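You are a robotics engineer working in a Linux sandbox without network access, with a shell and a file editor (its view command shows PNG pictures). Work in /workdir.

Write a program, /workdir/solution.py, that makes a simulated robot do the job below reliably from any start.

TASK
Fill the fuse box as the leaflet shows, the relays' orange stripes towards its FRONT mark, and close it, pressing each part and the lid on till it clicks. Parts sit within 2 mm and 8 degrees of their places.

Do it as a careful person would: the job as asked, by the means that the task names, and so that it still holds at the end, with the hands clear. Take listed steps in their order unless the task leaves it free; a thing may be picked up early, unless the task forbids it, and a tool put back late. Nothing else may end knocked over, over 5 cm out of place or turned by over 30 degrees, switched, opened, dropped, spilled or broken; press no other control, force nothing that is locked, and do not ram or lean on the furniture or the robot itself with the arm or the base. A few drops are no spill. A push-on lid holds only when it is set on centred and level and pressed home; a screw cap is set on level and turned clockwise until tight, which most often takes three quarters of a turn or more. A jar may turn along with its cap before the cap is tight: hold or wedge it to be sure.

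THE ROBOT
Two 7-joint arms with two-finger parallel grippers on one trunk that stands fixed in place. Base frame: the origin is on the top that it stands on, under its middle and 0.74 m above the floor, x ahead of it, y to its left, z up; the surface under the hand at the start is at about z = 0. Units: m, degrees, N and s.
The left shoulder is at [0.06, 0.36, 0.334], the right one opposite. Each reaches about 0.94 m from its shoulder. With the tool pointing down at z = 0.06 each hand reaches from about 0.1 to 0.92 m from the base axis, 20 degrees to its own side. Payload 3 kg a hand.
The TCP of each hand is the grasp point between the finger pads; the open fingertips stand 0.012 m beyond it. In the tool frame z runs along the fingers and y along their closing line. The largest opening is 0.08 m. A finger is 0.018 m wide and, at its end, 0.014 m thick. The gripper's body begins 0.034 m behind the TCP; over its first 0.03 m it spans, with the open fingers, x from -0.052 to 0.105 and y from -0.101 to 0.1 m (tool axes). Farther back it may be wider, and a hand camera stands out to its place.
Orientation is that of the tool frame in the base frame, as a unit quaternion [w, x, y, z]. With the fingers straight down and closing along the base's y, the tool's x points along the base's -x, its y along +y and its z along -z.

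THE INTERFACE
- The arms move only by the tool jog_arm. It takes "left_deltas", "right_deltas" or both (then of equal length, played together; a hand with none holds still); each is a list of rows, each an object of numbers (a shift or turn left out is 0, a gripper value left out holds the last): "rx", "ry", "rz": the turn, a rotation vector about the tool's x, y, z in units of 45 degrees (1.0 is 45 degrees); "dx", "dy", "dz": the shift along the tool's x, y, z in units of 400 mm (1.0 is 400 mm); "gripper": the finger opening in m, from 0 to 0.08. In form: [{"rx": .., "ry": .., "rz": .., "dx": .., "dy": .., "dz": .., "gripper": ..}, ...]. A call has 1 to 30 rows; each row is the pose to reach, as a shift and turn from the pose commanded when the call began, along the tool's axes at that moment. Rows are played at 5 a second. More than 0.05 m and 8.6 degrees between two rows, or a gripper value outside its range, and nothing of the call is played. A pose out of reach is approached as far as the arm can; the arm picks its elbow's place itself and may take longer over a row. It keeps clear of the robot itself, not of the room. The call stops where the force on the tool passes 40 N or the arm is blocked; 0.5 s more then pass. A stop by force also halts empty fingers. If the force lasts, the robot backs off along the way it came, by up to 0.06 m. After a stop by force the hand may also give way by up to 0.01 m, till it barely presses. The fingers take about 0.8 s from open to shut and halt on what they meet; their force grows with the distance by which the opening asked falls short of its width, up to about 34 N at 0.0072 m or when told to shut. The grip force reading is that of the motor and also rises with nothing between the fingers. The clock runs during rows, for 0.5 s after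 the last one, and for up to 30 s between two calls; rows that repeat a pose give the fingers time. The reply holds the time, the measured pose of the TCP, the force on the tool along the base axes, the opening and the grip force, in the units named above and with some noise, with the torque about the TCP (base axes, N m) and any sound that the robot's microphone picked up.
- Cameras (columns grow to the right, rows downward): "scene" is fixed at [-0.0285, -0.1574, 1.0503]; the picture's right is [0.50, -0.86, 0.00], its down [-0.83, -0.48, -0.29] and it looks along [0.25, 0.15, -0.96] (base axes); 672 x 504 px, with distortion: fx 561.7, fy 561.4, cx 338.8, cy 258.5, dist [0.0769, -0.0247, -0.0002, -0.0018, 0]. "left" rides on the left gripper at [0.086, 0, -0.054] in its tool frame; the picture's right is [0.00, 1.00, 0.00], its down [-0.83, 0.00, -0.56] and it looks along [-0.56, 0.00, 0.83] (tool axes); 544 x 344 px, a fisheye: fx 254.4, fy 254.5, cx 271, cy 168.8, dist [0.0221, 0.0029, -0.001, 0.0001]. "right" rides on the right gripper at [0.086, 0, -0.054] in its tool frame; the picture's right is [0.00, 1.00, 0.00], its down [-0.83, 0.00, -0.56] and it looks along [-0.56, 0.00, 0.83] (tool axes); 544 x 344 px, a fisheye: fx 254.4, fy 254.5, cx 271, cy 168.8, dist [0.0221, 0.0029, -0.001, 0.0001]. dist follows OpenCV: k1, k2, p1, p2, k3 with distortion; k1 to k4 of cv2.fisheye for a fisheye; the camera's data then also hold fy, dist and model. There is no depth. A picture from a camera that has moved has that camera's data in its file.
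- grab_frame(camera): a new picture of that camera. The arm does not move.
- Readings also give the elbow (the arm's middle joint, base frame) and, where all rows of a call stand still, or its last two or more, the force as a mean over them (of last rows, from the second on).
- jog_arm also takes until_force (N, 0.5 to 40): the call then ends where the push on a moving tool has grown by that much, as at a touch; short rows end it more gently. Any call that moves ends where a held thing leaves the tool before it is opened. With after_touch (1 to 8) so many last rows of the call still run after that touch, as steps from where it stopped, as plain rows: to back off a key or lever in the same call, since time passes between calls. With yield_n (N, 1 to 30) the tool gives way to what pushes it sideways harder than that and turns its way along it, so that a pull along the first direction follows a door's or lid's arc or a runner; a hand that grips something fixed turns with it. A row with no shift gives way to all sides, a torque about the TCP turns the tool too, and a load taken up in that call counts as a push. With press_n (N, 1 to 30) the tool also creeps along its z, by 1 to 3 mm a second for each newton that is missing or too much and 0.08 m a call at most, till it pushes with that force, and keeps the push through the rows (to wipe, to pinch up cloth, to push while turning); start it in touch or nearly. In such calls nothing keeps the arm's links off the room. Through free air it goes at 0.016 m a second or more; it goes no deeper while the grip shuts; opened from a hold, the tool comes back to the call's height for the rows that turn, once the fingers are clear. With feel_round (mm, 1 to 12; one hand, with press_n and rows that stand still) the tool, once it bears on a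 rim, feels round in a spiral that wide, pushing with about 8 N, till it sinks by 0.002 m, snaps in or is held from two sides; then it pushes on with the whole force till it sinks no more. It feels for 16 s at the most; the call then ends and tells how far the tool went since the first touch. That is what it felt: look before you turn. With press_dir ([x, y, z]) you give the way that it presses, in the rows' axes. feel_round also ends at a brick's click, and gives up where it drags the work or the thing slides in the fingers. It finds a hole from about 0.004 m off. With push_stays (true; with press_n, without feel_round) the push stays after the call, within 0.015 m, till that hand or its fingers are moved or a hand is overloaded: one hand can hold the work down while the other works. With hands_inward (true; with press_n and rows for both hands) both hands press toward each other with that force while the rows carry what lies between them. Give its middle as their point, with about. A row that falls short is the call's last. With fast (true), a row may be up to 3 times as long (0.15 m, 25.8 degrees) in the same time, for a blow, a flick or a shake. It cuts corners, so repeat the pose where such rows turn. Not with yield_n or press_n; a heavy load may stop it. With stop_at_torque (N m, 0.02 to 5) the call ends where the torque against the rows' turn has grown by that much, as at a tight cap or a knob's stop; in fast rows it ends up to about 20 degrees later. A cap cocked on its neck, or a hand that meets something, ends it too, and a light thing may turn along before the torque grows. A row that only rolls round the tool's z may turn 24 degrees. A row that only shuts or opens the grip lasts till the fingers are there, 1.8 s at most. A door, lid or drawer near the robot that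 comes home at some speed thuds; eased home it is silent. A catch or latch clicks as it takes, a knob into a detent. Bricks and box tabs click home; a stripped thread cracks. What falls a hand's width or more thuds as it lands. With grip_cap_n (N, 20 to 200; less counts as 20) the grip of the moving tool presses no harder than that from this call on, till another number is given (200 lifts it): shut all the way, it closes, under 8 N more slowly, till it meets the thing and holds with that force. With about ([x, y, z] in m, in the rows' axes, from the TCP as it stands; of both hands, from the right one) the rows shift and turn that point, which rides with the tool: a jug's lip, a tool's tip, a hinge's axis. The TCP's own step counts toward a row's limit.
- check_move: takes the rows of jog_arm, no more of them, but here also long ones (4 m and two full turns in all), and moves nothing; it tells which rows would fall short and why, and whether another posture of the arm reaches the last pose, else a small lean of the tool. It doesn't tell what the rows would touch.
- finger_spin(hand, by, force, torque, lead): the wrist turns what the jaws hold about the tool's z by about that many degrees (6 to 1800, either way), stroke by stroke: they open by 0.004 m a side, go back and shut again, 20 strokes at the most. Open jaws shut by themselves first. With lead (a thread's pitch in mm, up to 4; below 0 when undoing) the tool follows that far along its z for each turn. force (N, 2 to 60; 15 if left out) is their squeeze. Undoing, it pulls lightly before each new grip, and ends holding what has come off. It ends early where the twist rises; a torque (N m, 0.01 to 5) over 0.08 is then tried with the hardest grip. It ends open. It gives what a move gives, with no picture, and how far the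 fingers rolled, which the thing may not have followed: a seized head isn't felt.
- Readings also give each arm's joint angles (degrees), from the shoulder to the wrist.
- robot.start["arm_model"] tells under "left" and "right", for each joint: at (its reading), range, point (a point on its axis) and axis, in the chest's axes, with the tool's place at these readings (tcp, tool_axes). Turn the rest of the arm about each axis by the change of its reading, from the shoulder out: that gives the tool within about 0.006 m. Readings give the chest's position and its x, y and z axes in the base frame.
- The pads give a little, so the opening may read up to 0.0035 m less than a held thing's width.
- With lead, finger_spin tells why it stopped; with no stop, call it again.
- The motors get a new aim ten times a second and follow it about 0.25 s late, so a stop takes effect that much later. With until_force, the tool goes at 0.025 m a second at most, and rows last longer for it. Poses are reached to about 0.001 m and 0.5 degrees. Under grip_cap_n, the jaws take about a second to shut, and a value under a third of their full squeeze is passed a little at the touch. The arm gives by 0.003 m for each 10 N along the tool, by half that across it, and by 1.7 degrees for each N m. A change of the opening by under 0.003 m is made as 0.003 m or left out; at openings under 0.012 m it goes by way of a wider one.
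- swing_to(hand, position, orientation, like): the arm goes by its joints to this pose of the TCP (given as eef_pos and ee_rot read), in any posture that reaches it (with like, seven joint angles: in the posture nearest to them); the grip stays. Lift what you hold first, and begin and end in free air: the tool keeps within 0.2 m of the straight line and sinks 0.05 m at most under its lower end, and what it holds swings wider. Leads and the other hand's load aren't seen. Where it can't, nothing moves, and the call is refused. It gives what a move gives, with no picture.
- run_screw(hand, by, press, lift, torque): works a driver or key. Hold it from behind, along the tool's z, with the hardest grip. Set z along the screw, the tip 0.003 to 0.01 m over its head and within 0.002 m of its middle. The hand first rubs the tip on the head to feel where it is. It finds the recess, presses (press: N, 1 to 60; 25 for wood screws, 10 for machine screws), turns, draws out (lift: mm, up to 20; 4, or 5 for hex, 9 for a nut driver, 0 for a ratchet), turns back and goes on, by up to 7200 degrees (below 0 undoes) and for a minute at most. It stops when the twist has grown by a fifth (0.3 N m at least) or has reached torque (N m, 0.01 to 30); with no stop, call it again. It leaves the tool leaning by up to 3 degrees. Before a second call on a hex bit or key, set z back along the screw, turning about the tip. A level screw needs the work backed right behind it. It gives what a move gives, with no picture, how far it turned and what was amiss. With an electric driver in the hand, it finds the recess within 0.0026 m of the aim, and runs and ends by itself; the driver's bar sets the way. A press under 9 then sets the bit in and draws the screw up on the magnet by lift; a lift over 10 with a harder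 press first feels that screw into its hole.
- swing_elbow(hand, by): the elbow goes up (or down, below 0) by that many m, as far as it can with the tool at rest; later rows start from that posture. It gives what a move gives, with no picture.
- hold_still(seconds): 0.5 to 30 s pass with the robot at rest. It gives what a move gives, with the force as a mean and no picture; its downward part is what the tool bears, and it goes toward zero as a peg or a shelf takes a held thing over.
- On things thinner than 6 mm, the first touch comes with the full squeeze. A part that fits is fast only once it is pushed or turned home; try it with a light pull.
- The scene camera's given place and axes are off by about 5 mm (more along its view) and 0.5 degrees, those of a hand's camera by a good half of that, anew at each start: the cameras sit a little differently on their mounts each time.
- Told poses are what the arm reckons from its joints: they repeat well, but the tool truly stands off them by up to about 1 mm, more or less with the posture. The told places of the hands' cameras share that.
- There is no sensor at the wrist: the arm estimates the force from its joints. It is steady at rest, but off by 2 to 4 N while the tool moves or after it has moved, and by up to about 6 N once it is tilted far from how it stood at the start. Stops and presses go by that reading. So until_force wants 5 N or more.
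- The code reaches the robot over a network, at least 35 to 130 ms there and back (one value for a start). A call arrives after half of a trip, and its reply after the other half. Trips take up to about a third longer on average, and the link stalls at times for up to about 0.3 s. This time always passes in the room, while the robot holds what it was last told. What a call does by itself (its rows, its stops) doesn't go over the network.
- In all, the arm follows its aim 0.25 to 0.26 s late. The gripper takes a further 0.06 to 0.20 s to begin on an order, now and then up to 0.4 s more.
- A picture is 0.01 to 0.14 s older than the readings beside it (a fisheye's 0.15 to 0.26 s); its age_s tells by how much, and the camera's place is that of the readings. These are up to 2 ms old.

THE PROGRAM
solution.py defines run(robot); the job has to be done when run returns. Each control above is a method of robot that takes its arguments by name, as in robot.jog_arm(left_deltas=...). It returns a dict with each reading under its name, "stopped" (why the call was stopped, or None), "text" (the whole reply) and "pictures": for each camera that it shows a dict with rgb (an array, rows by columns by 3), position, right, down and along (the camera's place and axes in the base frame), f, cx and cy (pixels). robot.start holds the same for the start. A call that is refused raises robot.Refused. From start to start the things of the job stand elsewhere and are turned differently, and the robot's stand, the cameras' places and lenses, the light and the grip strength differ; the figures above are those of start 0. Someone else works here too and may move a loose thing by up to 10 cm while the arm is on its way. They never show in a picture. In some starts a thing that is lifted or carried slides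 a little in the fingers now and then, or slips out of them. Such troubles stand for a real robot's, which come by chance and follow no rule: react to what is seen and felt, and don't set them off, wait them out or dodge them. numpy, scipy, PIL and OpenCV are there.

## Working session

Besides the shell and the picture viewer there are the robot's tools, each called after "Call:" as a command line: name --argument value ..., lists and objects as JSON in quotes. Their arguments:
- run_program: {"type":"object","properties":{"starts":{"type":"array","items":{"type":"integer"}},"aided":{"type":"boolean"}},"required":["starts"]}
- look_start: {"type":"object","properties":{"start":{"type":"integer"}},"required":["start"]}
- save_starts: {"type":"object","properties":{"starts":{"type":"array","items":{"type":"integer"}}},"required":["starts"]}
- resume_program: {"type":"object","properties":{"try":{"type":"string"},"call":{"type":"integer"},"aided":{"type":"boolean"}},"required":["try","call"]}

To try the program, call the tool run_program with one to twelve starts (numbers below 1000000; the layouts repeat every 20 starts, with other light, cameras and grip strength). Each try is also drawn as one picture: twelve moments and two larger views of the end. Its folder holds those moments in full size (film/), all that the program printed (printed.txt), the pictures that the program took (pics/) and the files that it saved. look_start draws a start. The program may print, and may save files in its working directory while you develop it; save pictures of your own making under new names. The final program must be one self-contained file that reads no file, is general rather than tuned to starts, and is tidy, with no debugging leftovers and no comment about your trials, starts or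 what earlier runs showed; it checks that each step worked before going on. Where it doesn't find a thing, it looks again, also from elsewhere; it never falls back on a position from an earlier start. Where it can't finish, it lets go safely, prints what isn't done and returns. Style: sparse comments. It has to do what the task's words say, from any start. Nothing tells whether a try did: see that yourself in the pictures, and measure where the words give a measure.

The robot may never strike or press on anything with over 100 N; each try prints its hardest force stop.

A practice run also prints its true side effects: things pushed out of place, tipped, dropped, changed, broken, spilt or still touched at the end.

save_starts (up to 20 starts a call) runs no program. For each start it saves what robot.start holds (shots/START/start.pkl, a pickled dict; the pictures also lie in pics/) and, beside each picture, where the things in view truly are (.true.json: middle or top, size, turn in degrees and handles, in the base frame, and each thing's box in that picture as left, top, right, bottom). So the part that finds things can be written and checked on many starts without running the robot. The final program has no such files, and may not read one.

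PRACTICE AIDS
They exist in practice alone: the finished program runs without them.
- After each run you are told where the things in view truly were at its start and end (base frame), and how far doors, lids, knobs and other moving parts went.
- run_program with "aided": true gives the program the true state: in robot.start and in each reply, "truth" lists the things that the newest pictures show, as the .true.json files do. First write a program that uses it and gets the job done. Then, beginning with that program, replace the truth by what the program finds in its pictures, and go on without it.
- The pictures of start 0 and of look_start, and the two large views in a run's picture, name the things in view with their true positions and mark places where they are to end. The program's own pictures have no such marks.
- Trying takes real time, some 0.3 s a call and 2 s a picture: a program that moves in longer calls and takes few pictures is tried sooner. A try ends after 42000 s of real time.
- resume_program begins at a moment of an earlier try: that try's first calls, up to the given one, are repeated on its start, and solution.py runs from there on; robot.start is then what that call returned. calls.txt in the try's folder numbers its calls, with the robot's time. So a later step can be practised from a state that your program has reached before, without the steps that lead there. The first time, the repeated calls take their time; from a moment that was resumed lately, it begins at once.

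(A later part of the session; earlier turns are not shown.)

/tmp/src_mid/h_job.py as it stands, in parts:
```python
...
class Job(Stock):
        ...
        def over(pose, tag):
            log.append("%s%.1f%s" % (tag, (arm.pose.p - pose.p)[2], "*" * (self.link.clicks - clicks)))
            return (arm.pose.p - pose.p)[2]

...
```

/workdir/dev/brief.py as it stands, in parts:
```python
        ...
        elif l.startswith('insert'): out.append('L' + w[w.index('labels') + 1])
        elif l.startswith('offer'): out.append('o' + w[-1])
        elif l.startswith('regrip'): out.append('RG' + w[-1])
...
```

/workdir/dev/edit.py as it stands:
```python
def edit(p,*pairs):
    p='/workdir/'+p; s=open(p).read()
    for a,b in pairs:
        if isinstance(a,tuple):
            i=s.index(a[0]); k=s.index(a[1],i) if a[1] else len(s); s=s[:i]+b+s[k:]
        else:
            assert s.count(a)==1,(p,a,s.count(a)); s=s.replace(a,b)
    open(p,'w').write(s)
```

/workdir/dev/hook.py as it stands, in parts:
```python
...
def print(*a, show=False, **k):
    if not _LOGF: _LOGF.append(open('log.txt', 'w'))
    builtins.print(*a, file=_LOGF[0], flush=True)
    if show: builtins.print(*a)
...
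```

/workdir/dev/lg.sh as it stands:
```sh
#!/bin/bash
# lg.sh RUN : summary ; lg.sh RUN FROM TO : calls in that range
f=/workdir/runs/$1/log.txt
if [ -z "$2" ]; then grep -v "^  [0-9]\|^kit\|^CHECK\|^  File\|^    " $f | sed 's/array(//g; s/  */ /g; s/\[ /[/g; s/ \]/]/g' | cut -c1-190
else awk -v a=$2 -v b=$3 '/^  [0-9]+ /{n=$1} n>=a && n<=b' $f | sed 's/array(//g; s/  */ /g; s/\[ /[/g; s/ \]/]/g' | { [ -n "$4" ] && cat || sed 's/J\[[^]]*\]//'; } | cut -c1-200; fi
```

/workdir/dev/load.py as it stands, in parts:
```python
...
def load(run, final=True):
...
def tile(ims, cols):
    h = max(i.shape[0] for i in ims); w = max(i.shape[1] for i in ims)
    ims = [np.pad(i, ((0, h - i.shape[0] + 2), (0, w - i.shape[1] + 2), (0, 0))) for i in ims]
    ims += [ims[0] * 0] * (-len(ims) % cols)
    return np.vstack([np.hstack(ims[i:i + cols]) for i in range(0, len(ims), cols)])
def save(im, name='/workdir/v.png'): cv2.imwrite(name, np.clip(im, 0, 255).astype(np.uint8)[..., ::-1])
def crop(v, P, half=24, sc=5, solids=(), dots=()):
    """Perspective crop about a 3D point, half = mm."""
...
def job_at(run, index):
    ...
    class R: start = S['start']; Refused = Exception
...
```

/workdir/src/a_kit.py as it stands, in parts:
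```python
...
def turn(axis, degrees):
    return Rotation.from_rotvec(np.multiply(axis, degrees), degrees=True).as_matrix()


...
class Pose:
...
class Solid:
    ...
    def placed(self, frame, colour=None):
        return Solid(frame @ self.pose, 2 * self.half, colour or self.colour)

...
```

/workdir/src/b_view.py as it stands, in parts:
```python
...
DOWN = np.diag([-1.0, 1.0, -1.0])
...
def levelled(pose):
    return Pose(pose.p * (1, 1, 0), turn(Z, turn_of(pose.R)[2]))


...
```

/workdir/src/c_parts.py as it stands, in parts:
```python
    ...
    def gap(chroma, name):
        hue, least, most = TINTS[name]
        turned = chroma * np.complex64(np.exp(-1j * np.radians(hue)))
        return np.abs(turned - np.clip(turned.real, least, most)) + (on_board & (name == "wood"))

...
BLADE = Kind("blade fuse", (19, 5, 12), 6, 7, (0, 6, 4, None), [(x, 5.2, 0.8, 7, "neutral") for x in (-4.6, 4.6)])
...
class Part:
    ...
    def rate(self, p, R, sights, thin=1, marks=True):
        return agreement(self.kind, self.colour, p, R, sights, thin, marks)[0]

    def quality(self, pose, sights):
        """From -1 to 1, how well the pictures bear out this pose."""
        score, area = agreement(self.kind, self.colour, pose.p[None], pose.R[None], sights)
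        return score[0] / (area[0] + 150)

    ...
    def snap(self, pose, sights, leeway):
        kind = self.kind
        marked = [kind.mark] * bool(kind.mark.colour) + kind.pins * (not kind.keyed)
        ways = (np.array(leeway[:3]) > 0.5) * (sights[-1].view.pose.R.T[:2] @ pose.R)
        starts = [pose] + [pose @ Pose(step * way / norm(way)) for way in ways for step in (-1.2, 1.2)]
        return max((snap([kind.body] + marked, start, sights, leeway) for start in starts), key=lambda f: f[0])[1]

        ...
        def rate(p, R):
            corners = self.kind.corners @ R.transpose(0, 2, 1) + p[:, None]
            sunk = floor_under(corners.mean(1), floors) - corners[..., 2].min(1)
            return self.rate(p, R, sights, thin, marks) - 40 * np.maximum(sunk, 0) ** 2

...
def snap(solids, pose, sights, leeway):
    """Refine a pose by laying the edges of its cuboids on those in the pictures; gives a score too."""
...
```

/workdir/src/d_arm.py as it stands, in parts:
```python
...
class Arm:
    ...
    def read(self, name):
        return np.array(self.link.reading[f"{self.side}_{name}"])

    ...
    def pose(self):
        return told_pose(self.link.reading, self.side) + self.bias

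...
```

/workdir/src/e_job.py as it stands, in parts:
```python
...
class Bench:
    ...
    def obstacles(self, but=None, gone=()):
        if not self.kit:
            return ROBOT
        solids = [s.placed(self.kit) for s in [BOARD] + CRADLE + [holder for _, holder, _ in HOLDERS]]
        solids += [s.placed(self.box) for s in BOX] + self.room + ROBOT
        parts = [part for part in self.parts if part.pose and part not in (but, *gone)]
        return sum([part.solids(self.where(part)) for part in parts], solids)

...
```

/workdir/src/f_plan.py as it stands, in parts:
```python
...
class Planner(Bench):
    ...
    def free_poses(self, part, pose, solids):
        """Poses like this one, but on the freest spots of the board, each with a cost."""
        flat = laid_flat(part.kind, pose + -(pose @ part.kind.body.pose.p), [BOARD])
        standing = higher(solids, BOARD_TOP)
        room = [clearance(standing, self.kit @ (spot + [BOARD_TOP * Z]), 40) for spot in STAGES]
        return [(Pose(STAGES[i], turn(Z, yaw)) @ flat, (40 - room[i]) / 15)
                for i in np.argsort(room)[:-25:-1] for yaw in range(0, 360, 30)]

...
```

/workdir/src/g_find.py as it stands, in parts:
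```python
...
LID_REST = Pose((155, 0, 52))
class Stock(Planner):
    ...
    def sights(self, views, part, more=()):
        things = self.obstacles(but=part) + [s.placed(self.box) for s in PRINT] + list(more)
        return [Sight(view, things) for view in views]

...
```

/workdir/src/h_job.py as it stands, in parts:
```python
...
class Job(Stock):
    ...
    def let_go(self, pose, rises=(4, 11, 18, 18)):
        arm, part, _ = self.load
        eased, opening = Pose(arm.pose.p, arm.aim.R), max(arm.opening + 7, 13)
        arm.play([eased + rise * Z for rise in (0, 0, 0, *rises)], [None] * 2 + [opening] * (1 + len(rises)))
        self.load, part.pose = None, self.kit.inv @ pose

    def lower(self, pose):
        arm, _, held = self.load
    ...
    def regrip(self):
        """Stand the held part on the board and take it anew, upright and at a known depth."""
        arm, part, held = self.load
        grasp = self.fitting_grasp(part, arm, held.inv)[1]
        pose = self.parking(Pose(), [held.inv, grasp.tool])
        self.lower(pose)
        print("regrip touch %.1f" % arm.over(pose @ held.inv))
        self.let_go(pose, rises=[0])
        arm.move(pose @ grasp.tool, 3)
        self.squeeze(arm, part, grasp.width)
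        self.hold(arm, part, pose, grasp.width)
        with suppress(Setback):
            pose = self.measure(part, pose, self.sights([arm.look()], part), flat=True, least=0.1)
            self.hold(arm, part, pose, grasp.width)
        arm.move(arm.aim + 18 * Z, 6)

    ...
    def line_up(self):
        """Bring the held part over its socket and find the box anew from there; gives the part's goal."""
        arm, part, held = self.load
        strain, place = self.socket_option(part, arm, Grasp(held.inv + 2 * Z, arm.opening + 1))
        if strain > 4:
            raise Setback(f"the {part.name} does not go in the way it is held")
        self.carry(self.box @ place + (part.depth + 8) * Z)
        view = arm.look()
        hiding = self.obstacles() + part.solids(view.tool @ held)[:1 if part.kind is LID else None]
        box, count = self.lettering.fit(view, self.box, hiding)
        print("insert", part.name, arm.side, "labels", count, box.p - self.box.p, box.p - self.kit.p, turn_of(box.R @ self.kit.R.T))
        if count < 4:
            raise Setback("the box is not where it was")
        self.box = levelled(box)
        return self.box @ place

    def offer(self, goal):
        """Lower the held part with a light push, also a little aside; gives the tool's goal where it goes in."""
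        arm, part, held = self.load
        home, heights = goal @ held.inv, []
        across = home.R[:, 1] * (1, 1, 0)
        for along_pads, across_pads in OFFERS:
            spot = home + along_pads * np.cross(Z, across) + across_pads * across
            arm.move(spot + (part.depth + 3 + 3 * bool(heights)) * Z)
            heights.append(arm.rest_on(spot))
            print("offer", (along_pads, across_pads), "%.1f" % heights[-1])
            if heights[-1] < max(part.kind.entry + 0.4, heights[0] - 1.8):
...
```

```bash
cd /workdir && python dev/brief.py 030_start303 && dev/lg.sh 030_start303 660 730
```

```text
030_start303 find[5472, 4041] ( ([ 33.97, 207.83, 19.5 ]), ([ 0.75, 0.66, -0. ]), ([ 0.66, - find[4041] ( ([141.42, 190.23, 19.5 ]), ([ 0.89, -0.46, -0. ]), ([ 0.46, 0.89,  find[1899] ( ([ -22.09, -133.35, 14.5 ]), ([ 0.99, 0.16, -0. ]), ([-0.16, 0.99, 
86 156s black cube fit right 0.9 q0.62 L18 o13.1 o9.9 p6.2 f4.0 t-0.2* e-0.2 HOME 
118 241s grey cube fit right 0.9 q0.42 L25 o7.4 p3.6 f3.7 t-0.2* e-0.2 HOME 
143 282s black cube fit right 0.9 q0.33 L27 o9.8 p9.6 f2.4 t-0.2* e-0.2 HOME 
170 327s blue micro aside right 4.1 q0.93 
187 386s blue micro pass right 1.7 q0.76 q0.61 RG-0.9 q0.74 L26 o11.1 o9.2 p5.0 f4.3 t-0.1* e-0.1 HOME 
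247 497s white micro fit right 1.0 q0.45 L25 o11.2 o7.1 p3.3 f3.6 t-0.1* e-0.1 HOME 
276 550s blue micro aside right 3.6 q0.93 
293 609s blue micro pass right 1.7 q0.73 q0.03 
   !315 the blue micro relay is not where it was seen q0.81 
345 705s blue micro pass left 1.8 q0.69 q0.28 RG-0.4 q0.75 L24 o7.4 p3.5 f2.6 t-0.3* e-0.3 HOME 
400 812s green cartr fit right 1.0 q0.43 L18 o5.9 p-0.1* f-0.2 t-0.3* e-0.3 HOME 
426 856s pink cartr fit left 1.0 q0.65 L17 o6.9 p3.8 f4.2 t-0.2* e-0.2 HOME 
455 906s yello cartr fit left 1.0 q0.60 L19 o6.5 p-0.3* f0.2 t-0.2* e-0.2 HOME 
482 948s blue cartr fit left 1.0 q0.55 L21 o5.7 p-0.3* f0.2 t0.0* e0.0 HOME 
508 988s red cartr fit left 1.0 q0.55 L19 o6.2 p-0.4* f0.2 t-0.2* e-0.2 HOME 
534 1029s red blade fit left 1.6 q0.61 L22 o7.2 p4.0 f4.1 t2.0* t1.6* t0.0* e0.0 HOME 
564 1080s blue blade fit left 1.2 q0.70 L23 o10.1 o6.3 p5.3 f6.1 t2.4 t2.2 t0.2* e0.2 HOME 
598 1138s orang blade fit left 1.1 q0.69 L25 o6.9 p4.3 f4.3 t0.0* e0.0 HOME 
625 1181s yello blade aside left 6.8 q0.86 
643 1224s yello blade pass right 3.6 q0.82 q0.61 RG-0.1 
   !685 the fingers did not close on the yellow blade fuse q0.65 find[1928] ( ([176.36, 161.92, 14.5 ]), ([-0.5 , 0.87, -0. ]), ([0.87, 0.5 , 0. 
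708 1343s yello blade aside right 5.9 q0.85 
   !722 the fingers did not close on the yellow blade fuse q0.84 
744 1415s yello blade aside left 5.9 q0.90 
762 1460s yello blade pass left 3.6 q0.81 q0.54 RG2.0 q0.51 L15 o6.6 p4.1 f3.6 t-0.1* e-0.1 HOME 
820 1564s red blade fit left 1.0 q0.55 L21 o7.6 o6.7 p6.6 f6.3 t2.1 t0.0* e0.0 HOME 
858 1633s green blade fit left 1.0 q0.54 L21 o7.3 p4.8 f4.5 t0.1* e0.1 HOME 
886 1681s brown blade fit left 1.0 q0.56 L19 o6.8 p4.4 f4.4 t-0.1* e-0.1 HOME 
912 1720s blue blade fit left 1.0 q0.69 L18 o8.5 o8.6 o8.2 o7.5 o8.3 o11.2 o12.2 RG1.4 q0.60 L17 o9.5 o9.8 o10.4 o9.7 o9.4 o10.3 o10.2 
   !981 the blue blade fuse does not find its socket q-0.39 find[1785] ( ([175.46, 139.29, 14.5 ]), ([ 0., -1., -0.]), ([ 1., 0., -0.]))  
1010 1893s blue blade aside right 6.5 q0.83 
1030 1939s blue blade pass right 4.1 q0.81 q0.58 RG1.6 q0.57 L12 o6.8 p3.7 f3.8 t0.1* e0.1 HOME 
1086 2042s black lid fit right 0.8 q0.69 L23 o1.5 p0.7* f0.4 t0.4* e0.4 HOME 
real 3579 cpu 299 views 138
 660 1254s r jog6 p[420.7 153.9 89.6] r[0.1 0.2 -20.4] F[1 0 -2] w17.7  
 662 1260s r jog22 p[438.6 -90.8 332.3] r[71.8 11.7 54.6] F[1 2 0] w17.7  
 664 1264s l jog15 p[464.6 97.4 349.6] r[-40.9 56.5 23.2] F[2 3 -2] w12.5  
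 665 1266s r jog7 p[377. -19.8 298.1] r[71.8 11.7 54.6] F[2 0 -1] w17.7  
 666 1268s l jog7 p[443.3 39.7 273.9] r[-40.6 56.9 23.5] F[3 1 -2] w12.5  
 667 view 86
 668 1270s l jog6 p[404.9 27.5 314.8] r[-40.3 57. 23.1] F[2 1 -4] w12.5  
 669 view 87
measure yellow blade fuse q0.61 rough [0.4 -1. 1.3] [1.4 2. -6.7] fine [-0.3 -0.7 0.4] [-0.4 1.6 -3.3]
 670 1273s l jog2 p[394.5 15.4 310.1] r[-40.2 57.1 23.1] F[3 2 -2] w12.5  
 671 1275s l jog11 p[385. 4.5 303.8] r[-40.3 57.1 23.1] F[4 2 -3] w12.5  
 672 1277s l jog2 p[385. 4.6 303.8] r[-40.3 57.1 23.1] F[4 2 -3] w3.6  
held [-0.28 -0. 7.97] [0.2 -0. -180.]
 673 1278s r jog2 p[377.2 -20. 298.1] r[71.8 11.7 54.6] F[2 0 -1] w24.7  
 674 1279s r jog3 p[386.3 -30.7 302.6] r[71.8 11.7 54.6] F[2 2 0] w24.7  
 675 1281s r jog8 p[454. -108.6 341.] r[71.8 11.7 54.6] F[-1 1 -1] w24.7  
 677 1286s r jog18 p[535.4 -360.6 428.3] r[0.3 0.1 0.1] F[-1 0 0] w24.7  
CHECK 41 regrip call 677
 679 1291s l jog15 p[431.7 148.8 102.9] r[-0.5 0.1 29.7] F[0 -1 3] w3.6  
 680 1293s l jog6 p[431.5 149. 51.2] r[-0.6 0. 29.7] F[-1 -1 4] w3.6  
 681 1296s l jog12 p[431.8 148.5 38.5] r[-0.5 0.1 29.7] F[-1 -2 4] w3.6  stopped in row 12 (left hand): the force on the tool changed by as much as was asked; the commanded pose now l 
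regrip touch -0.1
 682 1298s l jog4 p[431.8 148.6 38.4] r[-0.5 0.1 29.7] F[-1 -2 4] w13.7  
 683 1299s l jog2 p[431.1 150.5 37.3] r[0. 0. 30.2] F[0 -3 4] w13.7  
 684 1300s l jog2 p[431. 151. 37.2] r[0. 0. 30.2] F[-1 -3 4] w0.0  
 685 1302s l jog2 p[431. 151. 37.1] r[0. 0. 30.2] F[-1 -3 4] w12.9  
SETBACK the fingers did not close on the yellow blade fuse
 686 1303s l jog5 p[430.8 151.1 67.4] r[0. 0. 30.2] F[-2 0 0] w12.9  
 687 1304s l jog2 p[431.1 151. 88.5] r[0. 0. 30.2] F[-1 0 1] w12.9  
 689 1308s l jog16 p[534.5 359.7 430.4] r[-0.1 0.1 0.2] F[0 0 2] w12.9  
 691 1313s r jog19 p[275.1 -9.5 180.8] r[0.1 0.1 -0.3] F[2 0 0] w80.0  
 692 view 88
box 19 [1.45 0.7 -0.25] [1.14 0.1 -0.25]
CHECK 42 search yellow blade fuse call 692
 694 1318s r jog11 p[430.9 150.9 120.3] r[0.2 0.1 -0.1] F[1 -1 -1] w80.0  
 695 view 89
 696 1320s r swi0 p[430.8 150.7 120.3] r[0.2 0.2 -0.1] F[1 0 1] w80.0  
 698 1324s r jog17 p[431. 150.3 120.4] r[0.1 0.3 90.1] F[0 -1 0] w80.0  
 699 view 90
 700 1326s r swi0 p[431. 150.4 120.3] r[0.1 0.3 90.] F[0 0 0] w80.0  
 702 1330s r jog17 p[430.6 150.1 120.5] r[-0.2 0. 179.5] F[0 1 1] w80.0  
 703 view 91
 704 1332s r swi0 p[430.5 150.1 120.4] r[0. 0. 179.5] F[1 0 0] w80.0  
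 706 1339s r jog30 p[534.8 -360.3 430.] r[0.2 0.1 0.] F[0 1 -1] w80.0  
 708 1343s l jog17 p[429.9 150.2 120.1] r[0.1 -0. -90.1] F[0 0 3] w79.8  
 709 view 92
measure yellow blade fuse q0.65 rough [3.5 -2.9 -3.8] [-0.5 -0.9 4.3] fine [3.1 -2.6 -5.9] [2.7 1. -0.4]
find yellow blade fuse 4 [1928] ([176.36, 161.92, 14.5]), [-0.5 , 0.87, -0.]), [0.87, 0.5 , 0.]))
CHECK 43 advance yellow blade fuse call 709
PLAN yellow blade fuse aside right 5.9
 711 1360s l jog17 p[534.3 359. 430.5] r[0.5 0. 0.] F[-1 0 3] w79.8  
 713 1366s r jog22 p[467. 161.5 89.] r[-0.1 0. 29.5] F[2 0 0] w27.0  
 714 1367s r jog2 p[467.4 161.4 85.8] r[-0.1 -0.1 29.5] F[1 1 1] w27.0  
 715 view 93
 716 1369s r jog6 p[436.9 144.2 85.8] r[-0.1 -0.1 29.5] F[2 1 0] w27.0  
 717 1370s r jog2 p[437. 144.3 58.7] r[-0.1 -0.1 29.5] F[0 0 0] w27.0  
 718 view 94
measure yellow blade fuse flat q0.85 rough [-0.1 0.2 0.] [-0. 0. 0.4] fine [-0.5 0.3 0.] [-0. -0. 0.7]
 719 1373s r jog2 p[436.5 144.4 41.7] r[-0.1 -0.1 30.5] F[1 0 1] w27.0  
 720 1376s r jog11 p[436.7 145. 26.3] r[-0.1 -0.1 30.5] F[0 0 1] w27.0  
 721 1377s r jog2 p[436.7 144.9 26.7] r[-0.1 -0.1 30.5] F[0 -1 2] w11.2  
 722 1378s r jog2 p[436.6 144.9 26.] r[-0.1 -0.1 30.5] F[1 0 1] w27.4  
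SETBACK the fingers did not close on the yellow blade fuse
 723 1380s r jog5 p[436.1 145. 56.2] r[-0.1 -0.1 30.5] F[0 0 -2] w27.4  
 724 1381s r jog2 p[436.8 144.6 88.9] r[0.2 0.1 30.5] F[0 0 0] w27.4  
 726 1384s r jog11 p[275.7 -10.3 179.5] r[0.1 0.3 0.1] F[2 0 0] w80.0  
 727 view 95
box 19 [0.09 -0.37 -0.06] [1.22 -0.27 -0.06]
CHECK 44 search yellow blade fuse call 727
 729 1389s r jog11 p[434.6 146.6 119.3] r[0.2 0.2 -0.2] F[1 -1 0] w80.0  
 730 view 96
```

```bash
cd /workdir && dev/lg.sh 030_start303 912 985 | cut -c1-150; tail -30 runs/030_start303/printed.txt | cut -c1-200
```

```text
 912 1720s l jog2 p[220. -76.4 83.1] r[0. -0.1 0.3] F[0 0 2] w0.0  
CHECK 56 advance blue blade fuse call 912
PLAN blue blade fuse fit left 1.0
 913 1721s l jog2 p[220. -76.4 87.2] r[0. -0.1 0.3] F[0 0 2] w0.0  
 915 1724s l jog9 p[282. -233.4 87.4] r[-0.1 0.1 -0.2] F[0 0 2] w12.9  
 916 1725s l jog2 p[282.1 -233.3 83.2] r[-0.2 0.1 -0.2] F[1 -1 2] w12.9  
 917 view 117
 918 1728s l jog6 p[227.3 -233.3 83.5] r[-0.2 0. -0.2] F[-1 0 1] w12.9  
 919 1729s l jog2 p[227.5 -232.9 69.9] r[-0.2 0. -0.2] F[0 -1 0] w12.9  
 920 view 118
measure blue blade fuse flat q0.69 rough [2. -0.1 -0.] [-0. 0. 4.1] fine [2. -0. -0.] [-0. -0. 1.5]
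 921 1731s l jog2 p[229.4 -232.9 53.6] r[-0.1 0.1 1.7] F[0 -1 2] w12.9  
 922 1734s l jog11 p[229.6 -233.6 37.1] r[-0.1 0.1 1.7] F[1 0 3] w12.9  
 923 1735s l jog2 p[229.7 -233.7 38.5] r[-0.2 0.1 1.7] F[1 0 4] w3.6  
held [0.42 -0. 6.4] [-0. -0.12 -0.]
 924 1738s l jog9 p[229.5 -233.3 49.6] r[-0.2 0.1 1.7] F[0 1 2] w3.6  
CHECK 57 insert call 924
 925 1740s l jog6 p[229.6 -233.1 100.1] r[-0.1 0.1 1.7] F[1 -1 0] w3.6  
 927 1746s l jog26 p[535.3 361.2 427.4] r[0.1 -0.1 0.] F[0 0 2] w3.6  
 928 1747s l jog2 p[535.2 360.4 429.2] r[0. -0.1 0.] F[0 1 2] w3.6  
 929 1748s l swi0 p[535.3 360.4 429.] r[0.1 0. 0.] F[-1 0 2] w3.6  
 931 1754s l jog23 p[219.9 -105.4 103.1] r[-0.1 0.3 0.] F[-2 -1 2] w3.6  
 932 1755s l jog2 p[220. -103.9 101.9] r[-0.1 0.3 0.] F[-2 -2 2] w3.6  
 933 1756s l jog2 p[219.9 -103.5 82.9] r[0. 0.3 0.] F[-1 -1 3] w3.6  
 934 view 119
insert blue blade fuse left labels 18 [0.32 -0.03 0.45] [2.05 -0.12 0.45] [0. -0.08 0.08]
 935 1758s l jog2 p[220. -103.5 78.3] r[-0.1 0.3 0.] F[-2 -2 4] w3.6  
 936 1760s l jog9 p[220.2 -104. 72.5] r[0. 0.3 0.] F[-1 0 7] w3.6  
offer (0, 0) 8.5
 937 1761s l jog2 p[218.2 -103.8 81.9] r[0. 0.3 0.] F[-1 0 1] w3.6  
 938 1764s l jog11 p[219. -103.7 72.6] r[0. 0.3 0.] F[-1 2 8] w3.6  
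offer (1.6, 0) 8.6
 939 1765s l jog2 p[221.7 -103.6 81.5] r[0. 0.3 0.] F[-1 -1 1] w3.6  
 940 1768s l jog10 p[221.8 -103.7 72.2] r[-0.1 0.3 0.] F[0 0 8] w3.6  
offer (-1.6, 0) 8.2
 941 1769s l jog2 p[220.2 -102.2 81.7] r[0. 0.3 0.] F[1 -2 1] w3.6  
 942 1772s l jog11 p[220.4 -102.9 71.5] r[-0.3 0.2 0.] F[0 -1 8] w3.6  
offer (0, 1.2) 7.5
 943 1773s l jog2 p[220.3 -104. 81.5] r[0. 0.3 0.] F[0 0 0] w3.6  
 944 1775s l jog10 p[220.2 -103.9 72.3] r[0. 0.3 0.] F[0 2 7] w3.6  
offer (0, -1.2) 8.3
 945 1776s l jog2 p[216.4 -102.7 82.2] r[0. 0.3 0.] F[0 2 2] w3.6  
 946 1779s l jog11 p[216.8 -102.6 75.2] r[-0.1 0.2 0.] F[2 2 7] w3.6  
offer (3.2, 0) 11.2
 947 1780s l jog2 p[222.9 -102.1 82.4] r[0. 0.3 0.] F[-1 0 2] w3.6  
 948 1781s l jog2 p[223.7 -104.3 80.7] r[-0.1 -0.2 0.] F[0 0 2] w3.6  
 949 1784s l jog10 p[223.7 -104.6 76.2] r[-0.1 -0.2 0.] F[-2 1 8] w3.6  
offer (-3.2, 0) 12.2
 950 1785s l jog2 p[221.2 -104. 83.7] r[-0.1 -0.2 0.] F[-2 0 1] w3.6  
CHECK 58 regrip call 950
 951 1788s l jog2 p[220.3 -104.4 102.3] r[-0.1 -0.2 0.] F[-1 0 0] w3.6  
 953 1792s l jog14 p[431. 151. 102.6] r[-0.1 0. -0.1] F[-1 -1 0] w3.6  
 954 1793s l jog6 p[431. 150.6 49.9] r[-0.2 0. -0.1] F[-1 -1 1] w3.6  
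 955 1796s l jog12 p[430.7 150.7 38.4] r[-0.1 0. -0.1] F[1 -1 4] w3.6  stopped in row 11 (left hand): the force on the tool changed by as much as was 
regrip touch 1.4
 956 1798s l jog4 p[430.7 150.7 38.3] r[-0.1 0.1 -0.1] F[1 -1 3] w13.7  
 957 1799s l jog2 p[430.6 150.6 37.1] r[-0.1 0.1 -0.1] F[0 -1 3] w13.7  
 958 1800s l jog2 p[430.6 150.6 37.2] r[-0.1 0.1 -0.1] F[0 -1 3] w3.6  
held [-0.18 -0. 6.6] [0. -0.11 0.]
 959 view 120
measure blue blade fuse flat q0.60 rough [-1.8 -0.1 0.] [-0. -0. -5.] fine [-0.8 0.7 0.] [-0. 0. 2.8]
held [0.59 -0. 6.6] [-0. -0.12 -0.]
 960 1804s l jog9 p[431. 150.3 49.5] r[-0.1 0. -0.1] F[0 -2 1] w3.6  
 961 1806s l jog6 p[431. 150.6 100.8] r[-0.1 0.1 -0.1] F[-1 -2 3] w3.6  
 963 1809s l jog14 p[221.4 -104.8 100.2] r[-0.1 0.2 0.5] F[0 0 1] w3.6  
 964 1810s l jog2 p[221.6 -104.9 82.] r[-0.1 0.2 0.5] F[-2 0 2] w3.6  
 965 view 121
insert blue blade fuse left labels 17 [-0.42 0.06 0.14] [1.63 -0.06 0.14] [0.01 -0.09 -0.08]
 966 1812s l jog2 p[220.7 -104.9 77.3] r[0. -0.1 0.1] F[-1 0 1] w3.6  
 967 1815s l jog9 p[220.9 -104.9 73.7] r[0. -0.1 0.1] F[-1 3 7] w3.6  
offer (0, 0) 9.5
 968 1816s l jog2 p[219.4 -104.6 80.7] r[0. -0.1 0.1] F[0 -1 -1] w3.6  
 969 1818s l jog10 p[219.3 -104.7 74.] r[0. -0.1 0.] F[0 2 7] w3.6  
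offer (1.6, 0) 9.8
 970 1819s l jog2 p[222.4 -104.4 80.8] r[0. -0.1 0.1] F[-2 0 2] w3.6  
 971 1822s l jog10 p[222.3 -104.7 74.6] r[-0.1 -0.2 0.1] F[-1 1 8] w3.6  
offer (-1.6, 0) 10.4
 972 1823s l jog2 p[221.1 -102.6 81.5] r[0. -0.1 0.1] F[0 0 2] w3.6  
 973 1826s l jog10 p[220.6 -103.5 73.9] r[0. -0.1 0.1] F[1 2 8] w3.6  
offer (0, 1.2) 9.7
 974 1827s l jog2 p[221. -105. 81.4] r[0. -0.1 0.1] F[2 0 3] w3.6  
 975 1830s l jog10 p[220.9 -105.3 73.6] r[0. -0.1 0.1] F[2 2 6] w3.6  
offer (0, -1.2) 9.4
 976 1831s l jog2 p[217.9 -103.6 83.3] r[0. -0.1 0.1] F[1 1 3] w3.6  
 977 1832s l jog2 p[216.3 -104.3 80.] r[0.1 0.3 -0.3] F[1 1 3] w3.6  
 978 1834s l jog10 p[217.3 -103.9 74.5] r[0. 0.1 -0.3] F[3 2 7] w3.6  
offer (3.2, 0) 10.3
 979 1835s l jog2 p[222.6 -104.5 82.4] r[0. 0.3 -0.3] F[-1 1 2] w3.6  
 980 1838s l jog11 p[222.6 -104.2 74.4] r[0. 0.2 -0.3] F[-2 1 7] w3.6  
offer (-3.2, 0) 10.2
 981 1839s l jog2 p[219.4 -103.8 83.1] r[0. 0.3 -0.3] F[-1 0 1] w3.6  
SETBACK the blue blade fuse does not find its socket
 982 1841s l jog5 p[220. -104.2 113.5] r[0. 0.3 -0.3] F[-1 0 0] w3.6  
 984 1845s l jog14 p[431.4 150.6 102.1] r[-0.2 0. -0.2] F[0 -1 2] w3.6  
 985 1847s l jog6 p[431.2 151. 50.5] r[-0.1 0. -0.2] F[-1 0 2] w3.6  
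SETBACK the blue micro relay is not where it was seen
SETBACK the fingers did not close on the yellow blade fuse
SETBACK the fingers did not close on the yellow blade fuse
SETBACK the blue blade fuse does not find its socket
real 3579 cpu 299 views 138
```

```bash
cd /workdir && cat > dev/x.py <<'E'
exec(open('/workdir/dev/load.py').read())
L, vs = load('030_start303')
ims=[]
for i in (116,118,119,120,121,136):
    v=vs[i]
    held=Pose((0.4,0,6.5), DOWN)
    P=v.tool @ np.array([0,0,16.])
    k=BLADE
    sol=[s.placed(v.tool@held) for s in [k.body]+k.pins]
    ims.append(crop(v,P,22,9,sol))
    print(i, v.side, v.opening, v.tool.p)
save(tile(ims,3))
print([t for t in (vs[118].truth or []) if 'blue' in str(t)][:3])
E
python dev/x.py; grep -h "regrip touch" runs/02[5-9]*/log.txt runs/030*/log.txt | tr '\n' ' '; dev/lg.sh 030_start303 1060 1086 | cut -c1-130
```

```text
116 left 3.6 [220.39 -77.41  84.3 ]
118 left 12.9 [ 227.39 -233.31   70.3 ]
119 left 3.6 [ 219.79 -103.91   83.3 ]
120 left 3.6 [430.49 150.19  37.6 ]
121 left 3.6 [ 221.49 -105.31   82.4 ]
136 right 21.7 [412.   -8.8  87.5]
[{'name': 'blue micro relay', 'centre': [0.299, -0.104, 0.045], 'size': [0.015, 0.022, 0.036], 'yaw': -90.0, 'tilt': 0, 'foot_top_z': [0.028, 0.063]}, {'name': 'blue micro relay', 'centre': [0.299, -0.048, 0.045], 'size': [0.015, 0.022, 0.036], 'yaw': -90.0, 'tilt': 0, 'foot_top_z': [0.028, 0.063]}, {'name': 'blue cartridge fuse', 'centre': [0.258, -0.053, 0.052], 'size': [0.014, 0.012, 0.022], 'yaw': -90.0, 'tilt': 0, 'foot_top_z': [0.041, 0.063]}]
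regrip touch 0.1 regrip touch -1.1 regrip touch -0.5 regrip touch 0.7 regrip touch -0.9 regrip touch -0.4 regrip touch -0.1 regrip touch 2.0 regrip touch 1.4 regrip touch 1.6 regrip touch -3.4 regrip touch -0.7  1060 1994s r jog18 p[532.8 -360. 430.1] r[-0.2 0.2 -0.2] F[0 1 0] w24.7  
 1061 1995s r jog2 p[535.2 -359.8 430.1] r[0.1 -0.1 -0.1] F[0 0 1] w24.7  
CHECK 63 regrip call 1061
 1063 2001s l jog15 p[431.9 151.4 100.5] r[0.3 -0.6 29.8] F[0 -1 4] w3.6  
 1064 2003s l jog6 p[431.6 151.7 47.8] r[0.3 -0.6 29.8] F[0 0 2] w3.6  
 1065 2005s l jog12 p[431.9 151.9 38.3] r[0.3 -0.5 29.8] F[0 0 3] w3.6  stopped in row 9 (left hand): the force on the tool change
regrip touch 1.6
 1066 2007s l jog4 p[431.9 151.9 38.2] r[0.3 -0.5 29.8] F[0 0 3] w13.7  
 1067 2008s l jog2 p[430.7 150.8 37.] r[-0.1 -0.3 29.9] F[1 1 3] w13.7  
 1068 2009s l jog2 p[430.8 150.8 37.4] r[-0.1 -0.3 29.8] F[1 1 3] w3.6  
held [0.19 0. 6.8] [0.48 -0. 180.]
 1069 view 133
measure blue blade fuse flat q0.57 rough [0.9 1.4 0.] [-0.1 0. 3.3] fine [1.6 0.7 0.] [0. -0. -2.]
held [-1.58 0. 6.8] [0.48 -0. 180.]
 1070 2013s l jog9 p[430.4 150.8 49.7] r[-0.1 -0.3 29.8] F[1 2 2] w3.6  
CHECK 64 insert call 1070
 1071 2014s l jog6 p[430.4 150.9 100.7] r[-0.1 -0.3 29.9] F[0 0 1] w3.6  
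 1073 2021s l jog30 p[234.3 -87.8 100.4] r[-0. 0.2 -165.9] F[1 -1 2] w3.6  
 1074 2023s l jog4 p[221.8 -104.3 100.4] r[-0. 0.4 -179.7] F[0 0 2] w3.6  
 1075 2024s l jog2 p[221.1 -103.5 81.7] r[-0. 0.4 -179.7] F[0 0 4] w3.6  
 1076 view 134
insert blue blade fuse left labels 12 [0.49 -0.79 0.34] [1.83 -0.41 0.34] [0.02 -0.03 0.03]
 1077 2026s l jog2 p[221.5 -104. 77.3] r[-0. 0.4 -179.7] F[1 0 3] w3.6  
 1078 2028s l jog9 p[221.5 -104.3 71.2] r[-0. 0.4 -179.7] F[1 -1 6] w3.6  
offer (0, 0) 6.8
 1079 2030s l jog6 p[221.8 -104.2 68.1] r[-0. 0.2 -179.7] F[-1 2 20] w3.6  
pressed 3.7 False
 1080 2032s l jog7 p[222.3 -104.6 86.4] r[-0. 0.5 -179.7] F[-1 0 2] w13.7  
 1081 2034s l jog2 p[222.3 -104.6 86.3] r[-0. 0.5 -179.7] F[-1 0 2] w0.0  
 1082 2035s l jog2 p[220.3 -104.7 86.3] r[-0. 0.5 -179.7] F[0 0 2] w0.0  
 1083 2037s l jog10 p[220.3 -104.2 76.9] r[-0. 0.5 -179.7] F[2 0 3] w0.0  
 1084 2039s l jog6 p[220.3 -104.9 74.3] r[0.2 0.4 -179.7] F[1 1 8] w0.0  
 1085 2041s l jog6 p[220.3 -104.8 70.6] r[0.4 -0.2 -179.7] F[2 4 30] w0.0  ['heard: snap']
RESULT blue blade fuse left f3.8 t0.1* e0.1 HOME
 1086 2042s l jog2 p[219.6 -104.9 84.] r[-0. 0.5 -179.7] F[2 1 1] w0.0  
CHECK 65 advance black lid call 1086
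PLAN black lid fit right 0.8
```

View /workdir/v.png

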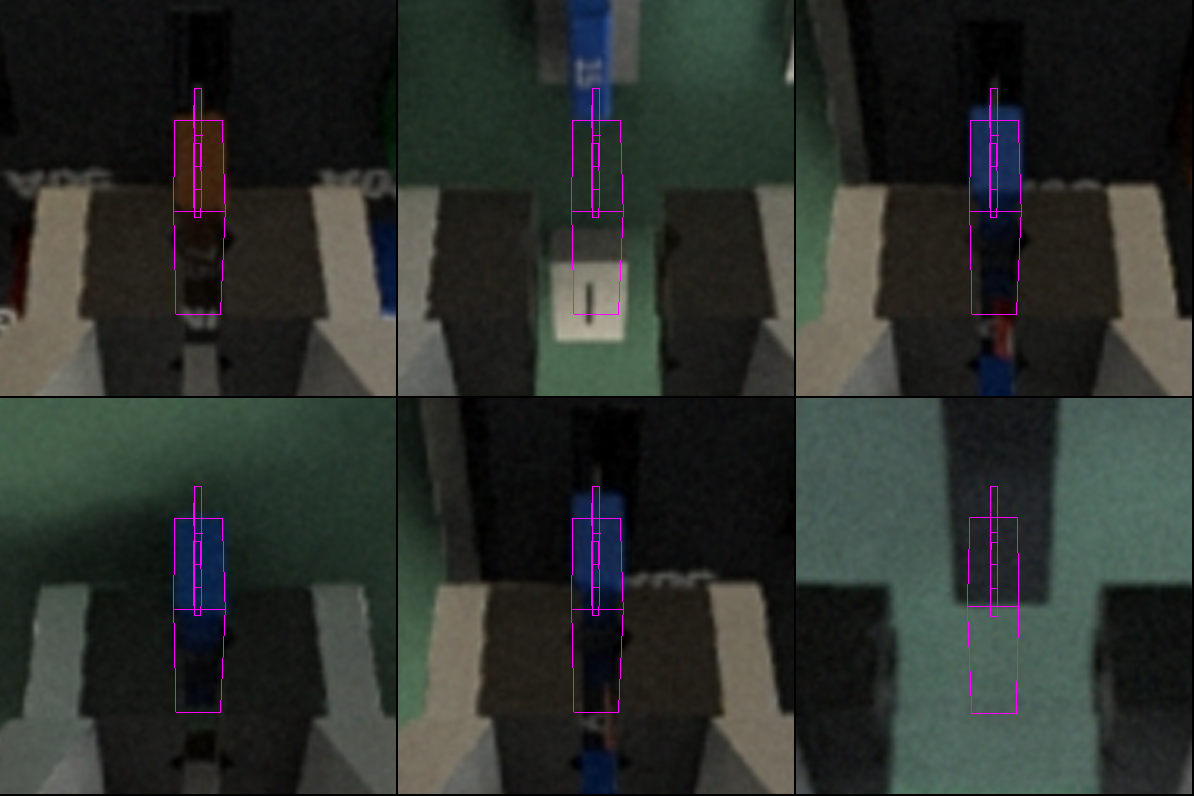

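```bash
cd /workdir && cat > dev/x.py <<'E'
exec(open('/workdir/dev/load.py').read())
for run in sys.argv[1:]:
    L, vs = load(run)
    lines = open('/workdir/runs/%s/log.txt' % run).read().split('\n')
    out=[]
    for i,l in enumerate(lines):
        if not l.startswith('insert'): continue
        ck=[x for x in lines[:i] if x.startswith('CHECK')][-1].split()
        if ck[2]!='insert': continue
        j=job_at(run,int(ck[1]))
        v=vs[int([x for x in lines[:i] if ' view ' in x][-1].split()[-1])]
        arm,part,held=j.load
        offers=[]
        for x in lines[i+1:]:
            if x.startswith('offer'): offers.append(x.split()[-1])
            elif not x.startswith('  '): break
        drops=np.arange(-2,6,0.25); pose=v.tool@held
        S=j.sights([v],part)
        sc=part.rate(pose.p-drops[:,None]*Z,np.tile(pose.R,(len(drops),1,1)),S)
        d=drops[sc.argmax()]
        f=part.snap(pose+-d*Z,S,(0.02,0.02,1,0.02,0.02,0.02))
        out.append('%s %.1f/%.1f q%.1f [%s]'%(part.name[:9],d,(pose.p-f.p)[2],part.quality(f,S),' '.join(offers[:3])))
    print(run,'; '.join(out))
E
python dev/x.py 030_start303 027_start335 025_start317 030_start328
```

```text
030_start303 black cub 3.5/3.1 q0.6 [13.1 9.9]; grey cube -0.2/-1.2 q0.1 [7.4]; black cub 1.0/0.8 q0.5 [9.8]; blue micr -0.8/0.1 q0.7 [11.1 9.2]; white mic -1.8/-0.4 q0.6 [11.2 7.1]; blue micr -1.0/-2.2 q0.7 [7.4]; green car 0.0/-0.3 q0.8 [5.9]; pink cart -1.0/-0.5 q0.7 [6.9]; yellow ca -1.8/-0.5 q0.7 [6.5]; blue cart -1.5/-0.9 q0.7 [5.7]; red cartr -1.8/-1.3 q0.7 [6.2]; red blade 0.2/-0.1 q0.6 [7.2]; blue blad -0.5/-0.6 q0.7 [10.1 6.3]; orange bl 1.5/0.1 q0.1 [6.9]; yellow bl 0.8/0.8 q0.6 [6.6]; red blade 0.8/0.3 q0.6 [7.6 6.7]; green bla 0.2/0.2 q0.6 [7.3]; brown bla 0.2/-0.3 q0.6 [6.8]; blue blad 2.5/2.1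 q0.6 [8.5 8.6 8.2]; blue blad 0.8/0.0 q0.6 [6.8]; black lid 3.2/1.5 q0.8 [1.5]
027_start335 black cub 0.2/0.0 q0.7 [6.4]; grey cube -0.5/-0.0 q0.2 [5.9]; black cub 1.2/-0.3 q0.6 [6.4]; blue micr -0.2/-1.0 q0.8 [7.3]; white mic -0.5/0.9 q0.7 [7.2]; blue micr 0.0/-0.8 q0.8 [10.3]; green car -0.2/0.8 q0.8 [6.4]; pink cart -2.0/-1.5 q0.7 [4.4]; yellow ca -2.0/-1.8 q0.7 [5.3]; blue cart -0.8/-0.2 q0.7 [6.8]; red cartr -0.5/-0.2 q0.8 [6.6]; red blade 1.2/0.7 q0.6 [6.9]; blue blad 1.5/0.2 q0.6 [7.3 6.7]; orange bl 2.8/0.8 q-0.0 [7.3 7.0]; yellow bl 1.0/0.3 q0.6 [7.3 6.4]; red blade 1.0/0.1 q0.6 [6.9]; green bla 1.2/0.7 q0.6 [6.4]; brown bla 1.5/0.8 q0.5 [7.1 6.7]; blue blad 0.8/-0.6 q0.6 [6.9]; black lid 0.0/1.2 q0.9 [1.8]
025_start317 black cub 0.0/-0.4 q0.6 [7.0]; grey cube 0.8/-0.3 q0.6 [7.1]; black cub -1.5/-1.3 q0.6 [6.9]; blue micr 0.2/1.0 q0.8 [9.8]; white mic 0.2/-0.8 q0.7 [10.2]; blue micr -0.5/0.7 q0.8 [5.8]; green car -0.2/-0.4 q0.8 [5.9]; pink cart 0.0/0.2 q0.8 [6.2]; yellow ca 0.2/0.8 q0.7 [4.8]; blue cart -1.2/-0.6 q0.8 [6.1]; red cartr -0.8/-0.1 q0.8 [5.9]; red blade 1.0/0.4 q0.6 [6.1]; blue blad 1.0/0.7 q0.6 [5.8]; orange bl 3.0/1.0 q0.0 [5.9]; yellow bl 0.8/0.7 q0.7 [6.0]; red blade 1.0/-0.0 q0.6 [6.2]; green bla 0.8/1.0 q0.5 [5.7]; brown bla 1.2/0.7 q0.7 [5.9]; blue blad 1.5/0.8 q0.6 [5.8]; black lid 2.5/1.6 q0.9 [1.7]
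030_start328 black cub 0.8/0.4 q0.7 [10.0]; grey cube -0.2/0.6 q0.3 [6.0]; black cub 2.2/3.5 q0.6 [9.7]; blue micr -0.8/0.6 q0.8 [7.4]; white mic -1.0/-0.3 q0.7 [6.2]; blue micr 1.0/-0.6 q0.8 [5.6]; green car 1.2/1.7 q0.8 [6.7]; pink cart -1.5/-0.8 q0.7 [5.6]; yellow ca -1.8/-1.1 q0.7 [3.7]; blue cart -1.2/-0.7 q0.7 [4.7]; red cartr -1.8/-1.1 q0.7 [4.6]; red blade 0.2/0.2 q0.6 [4.7]
```

```bash
cd /workdir && cat > dev/e1.py <<'E'
from edit import edit
edit('src/h_job.py',
("""        print("regrip touch %.1f" % arm.over(pose @ held.inv))
""", """        print("regrip touch %.1f" % arm.over(pose @ held.inv))
        pose += (arm.pose @ held.p - pose.p) * (1, 1, 0)
"""),
("""        arm, part, _ = self.load
        poses, costs = zip(*self.free_poses(part, attitude, self.obstacles()))
""", """        arm, part, _ = self.load
        if part is self.lid:
            rests = [self.kit @ LID_REST @ Pose(R=turn(Z, yaw)) for yaw in (0, 180)]
            return min(rests, key=lambda rest: (rest @ tools[0]).gap(arm.pose)[1])
        poses, costs = zip(*self.free_poses(part, attitude, self.obstacles()))
"""),
("""        self.box = levelled(box)
        return self.box @ place
""", """        self.box = levelled(box)
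        self.follow_slide(view)
        return self.box @ place

    def follow_slide(self, view):
        \"\"\"Allow for how far the held part is seen to have slid down between the pads.\"\"\"
        arm, part, held = self.load
        pose, sights, drops = view.tool @ held, self.sights([view], part), np.arange(-2, 6, 0.25)[:, None] * Z
        rough = drops[part.rate(pose.p - drops, np.tile(pose.R, (len(drops), 1, 1)), sights).argmax()]
        slide = (pose.p - part.snap(pose + -rough, sights, (0.02, 0.02, 1, 0.02, 0.02, 0.02)).p)[2]
        print("slide %.1f" % slide)
        self.load = arm, part, held + -max(slide - 0.5, 0) * view.tool.R[2]
"""))
edit('dev/brief.py', ("        elif l.startswith('offer')", "        elif l.startswith('slide'): out.append('s' + w[-1])\n        elif l.startswith('twist'): out.append('tw' + w[1])\n        elif l.startswith('offer')"))
E
python dev/e1.py && ./build.sh && python -c "
exec(open('/workdir/dev/load.py').read())
j=job_at('030_start303',57); L,vs=load('030_start303'); print(j.load[2].p); j.follow_slide(vs[119]); print(j.load[2].p)"
```

```text
[ 0.42 -0.    6.4 ]
slide 2.1
[ 0.41 -0.    7.96]
```

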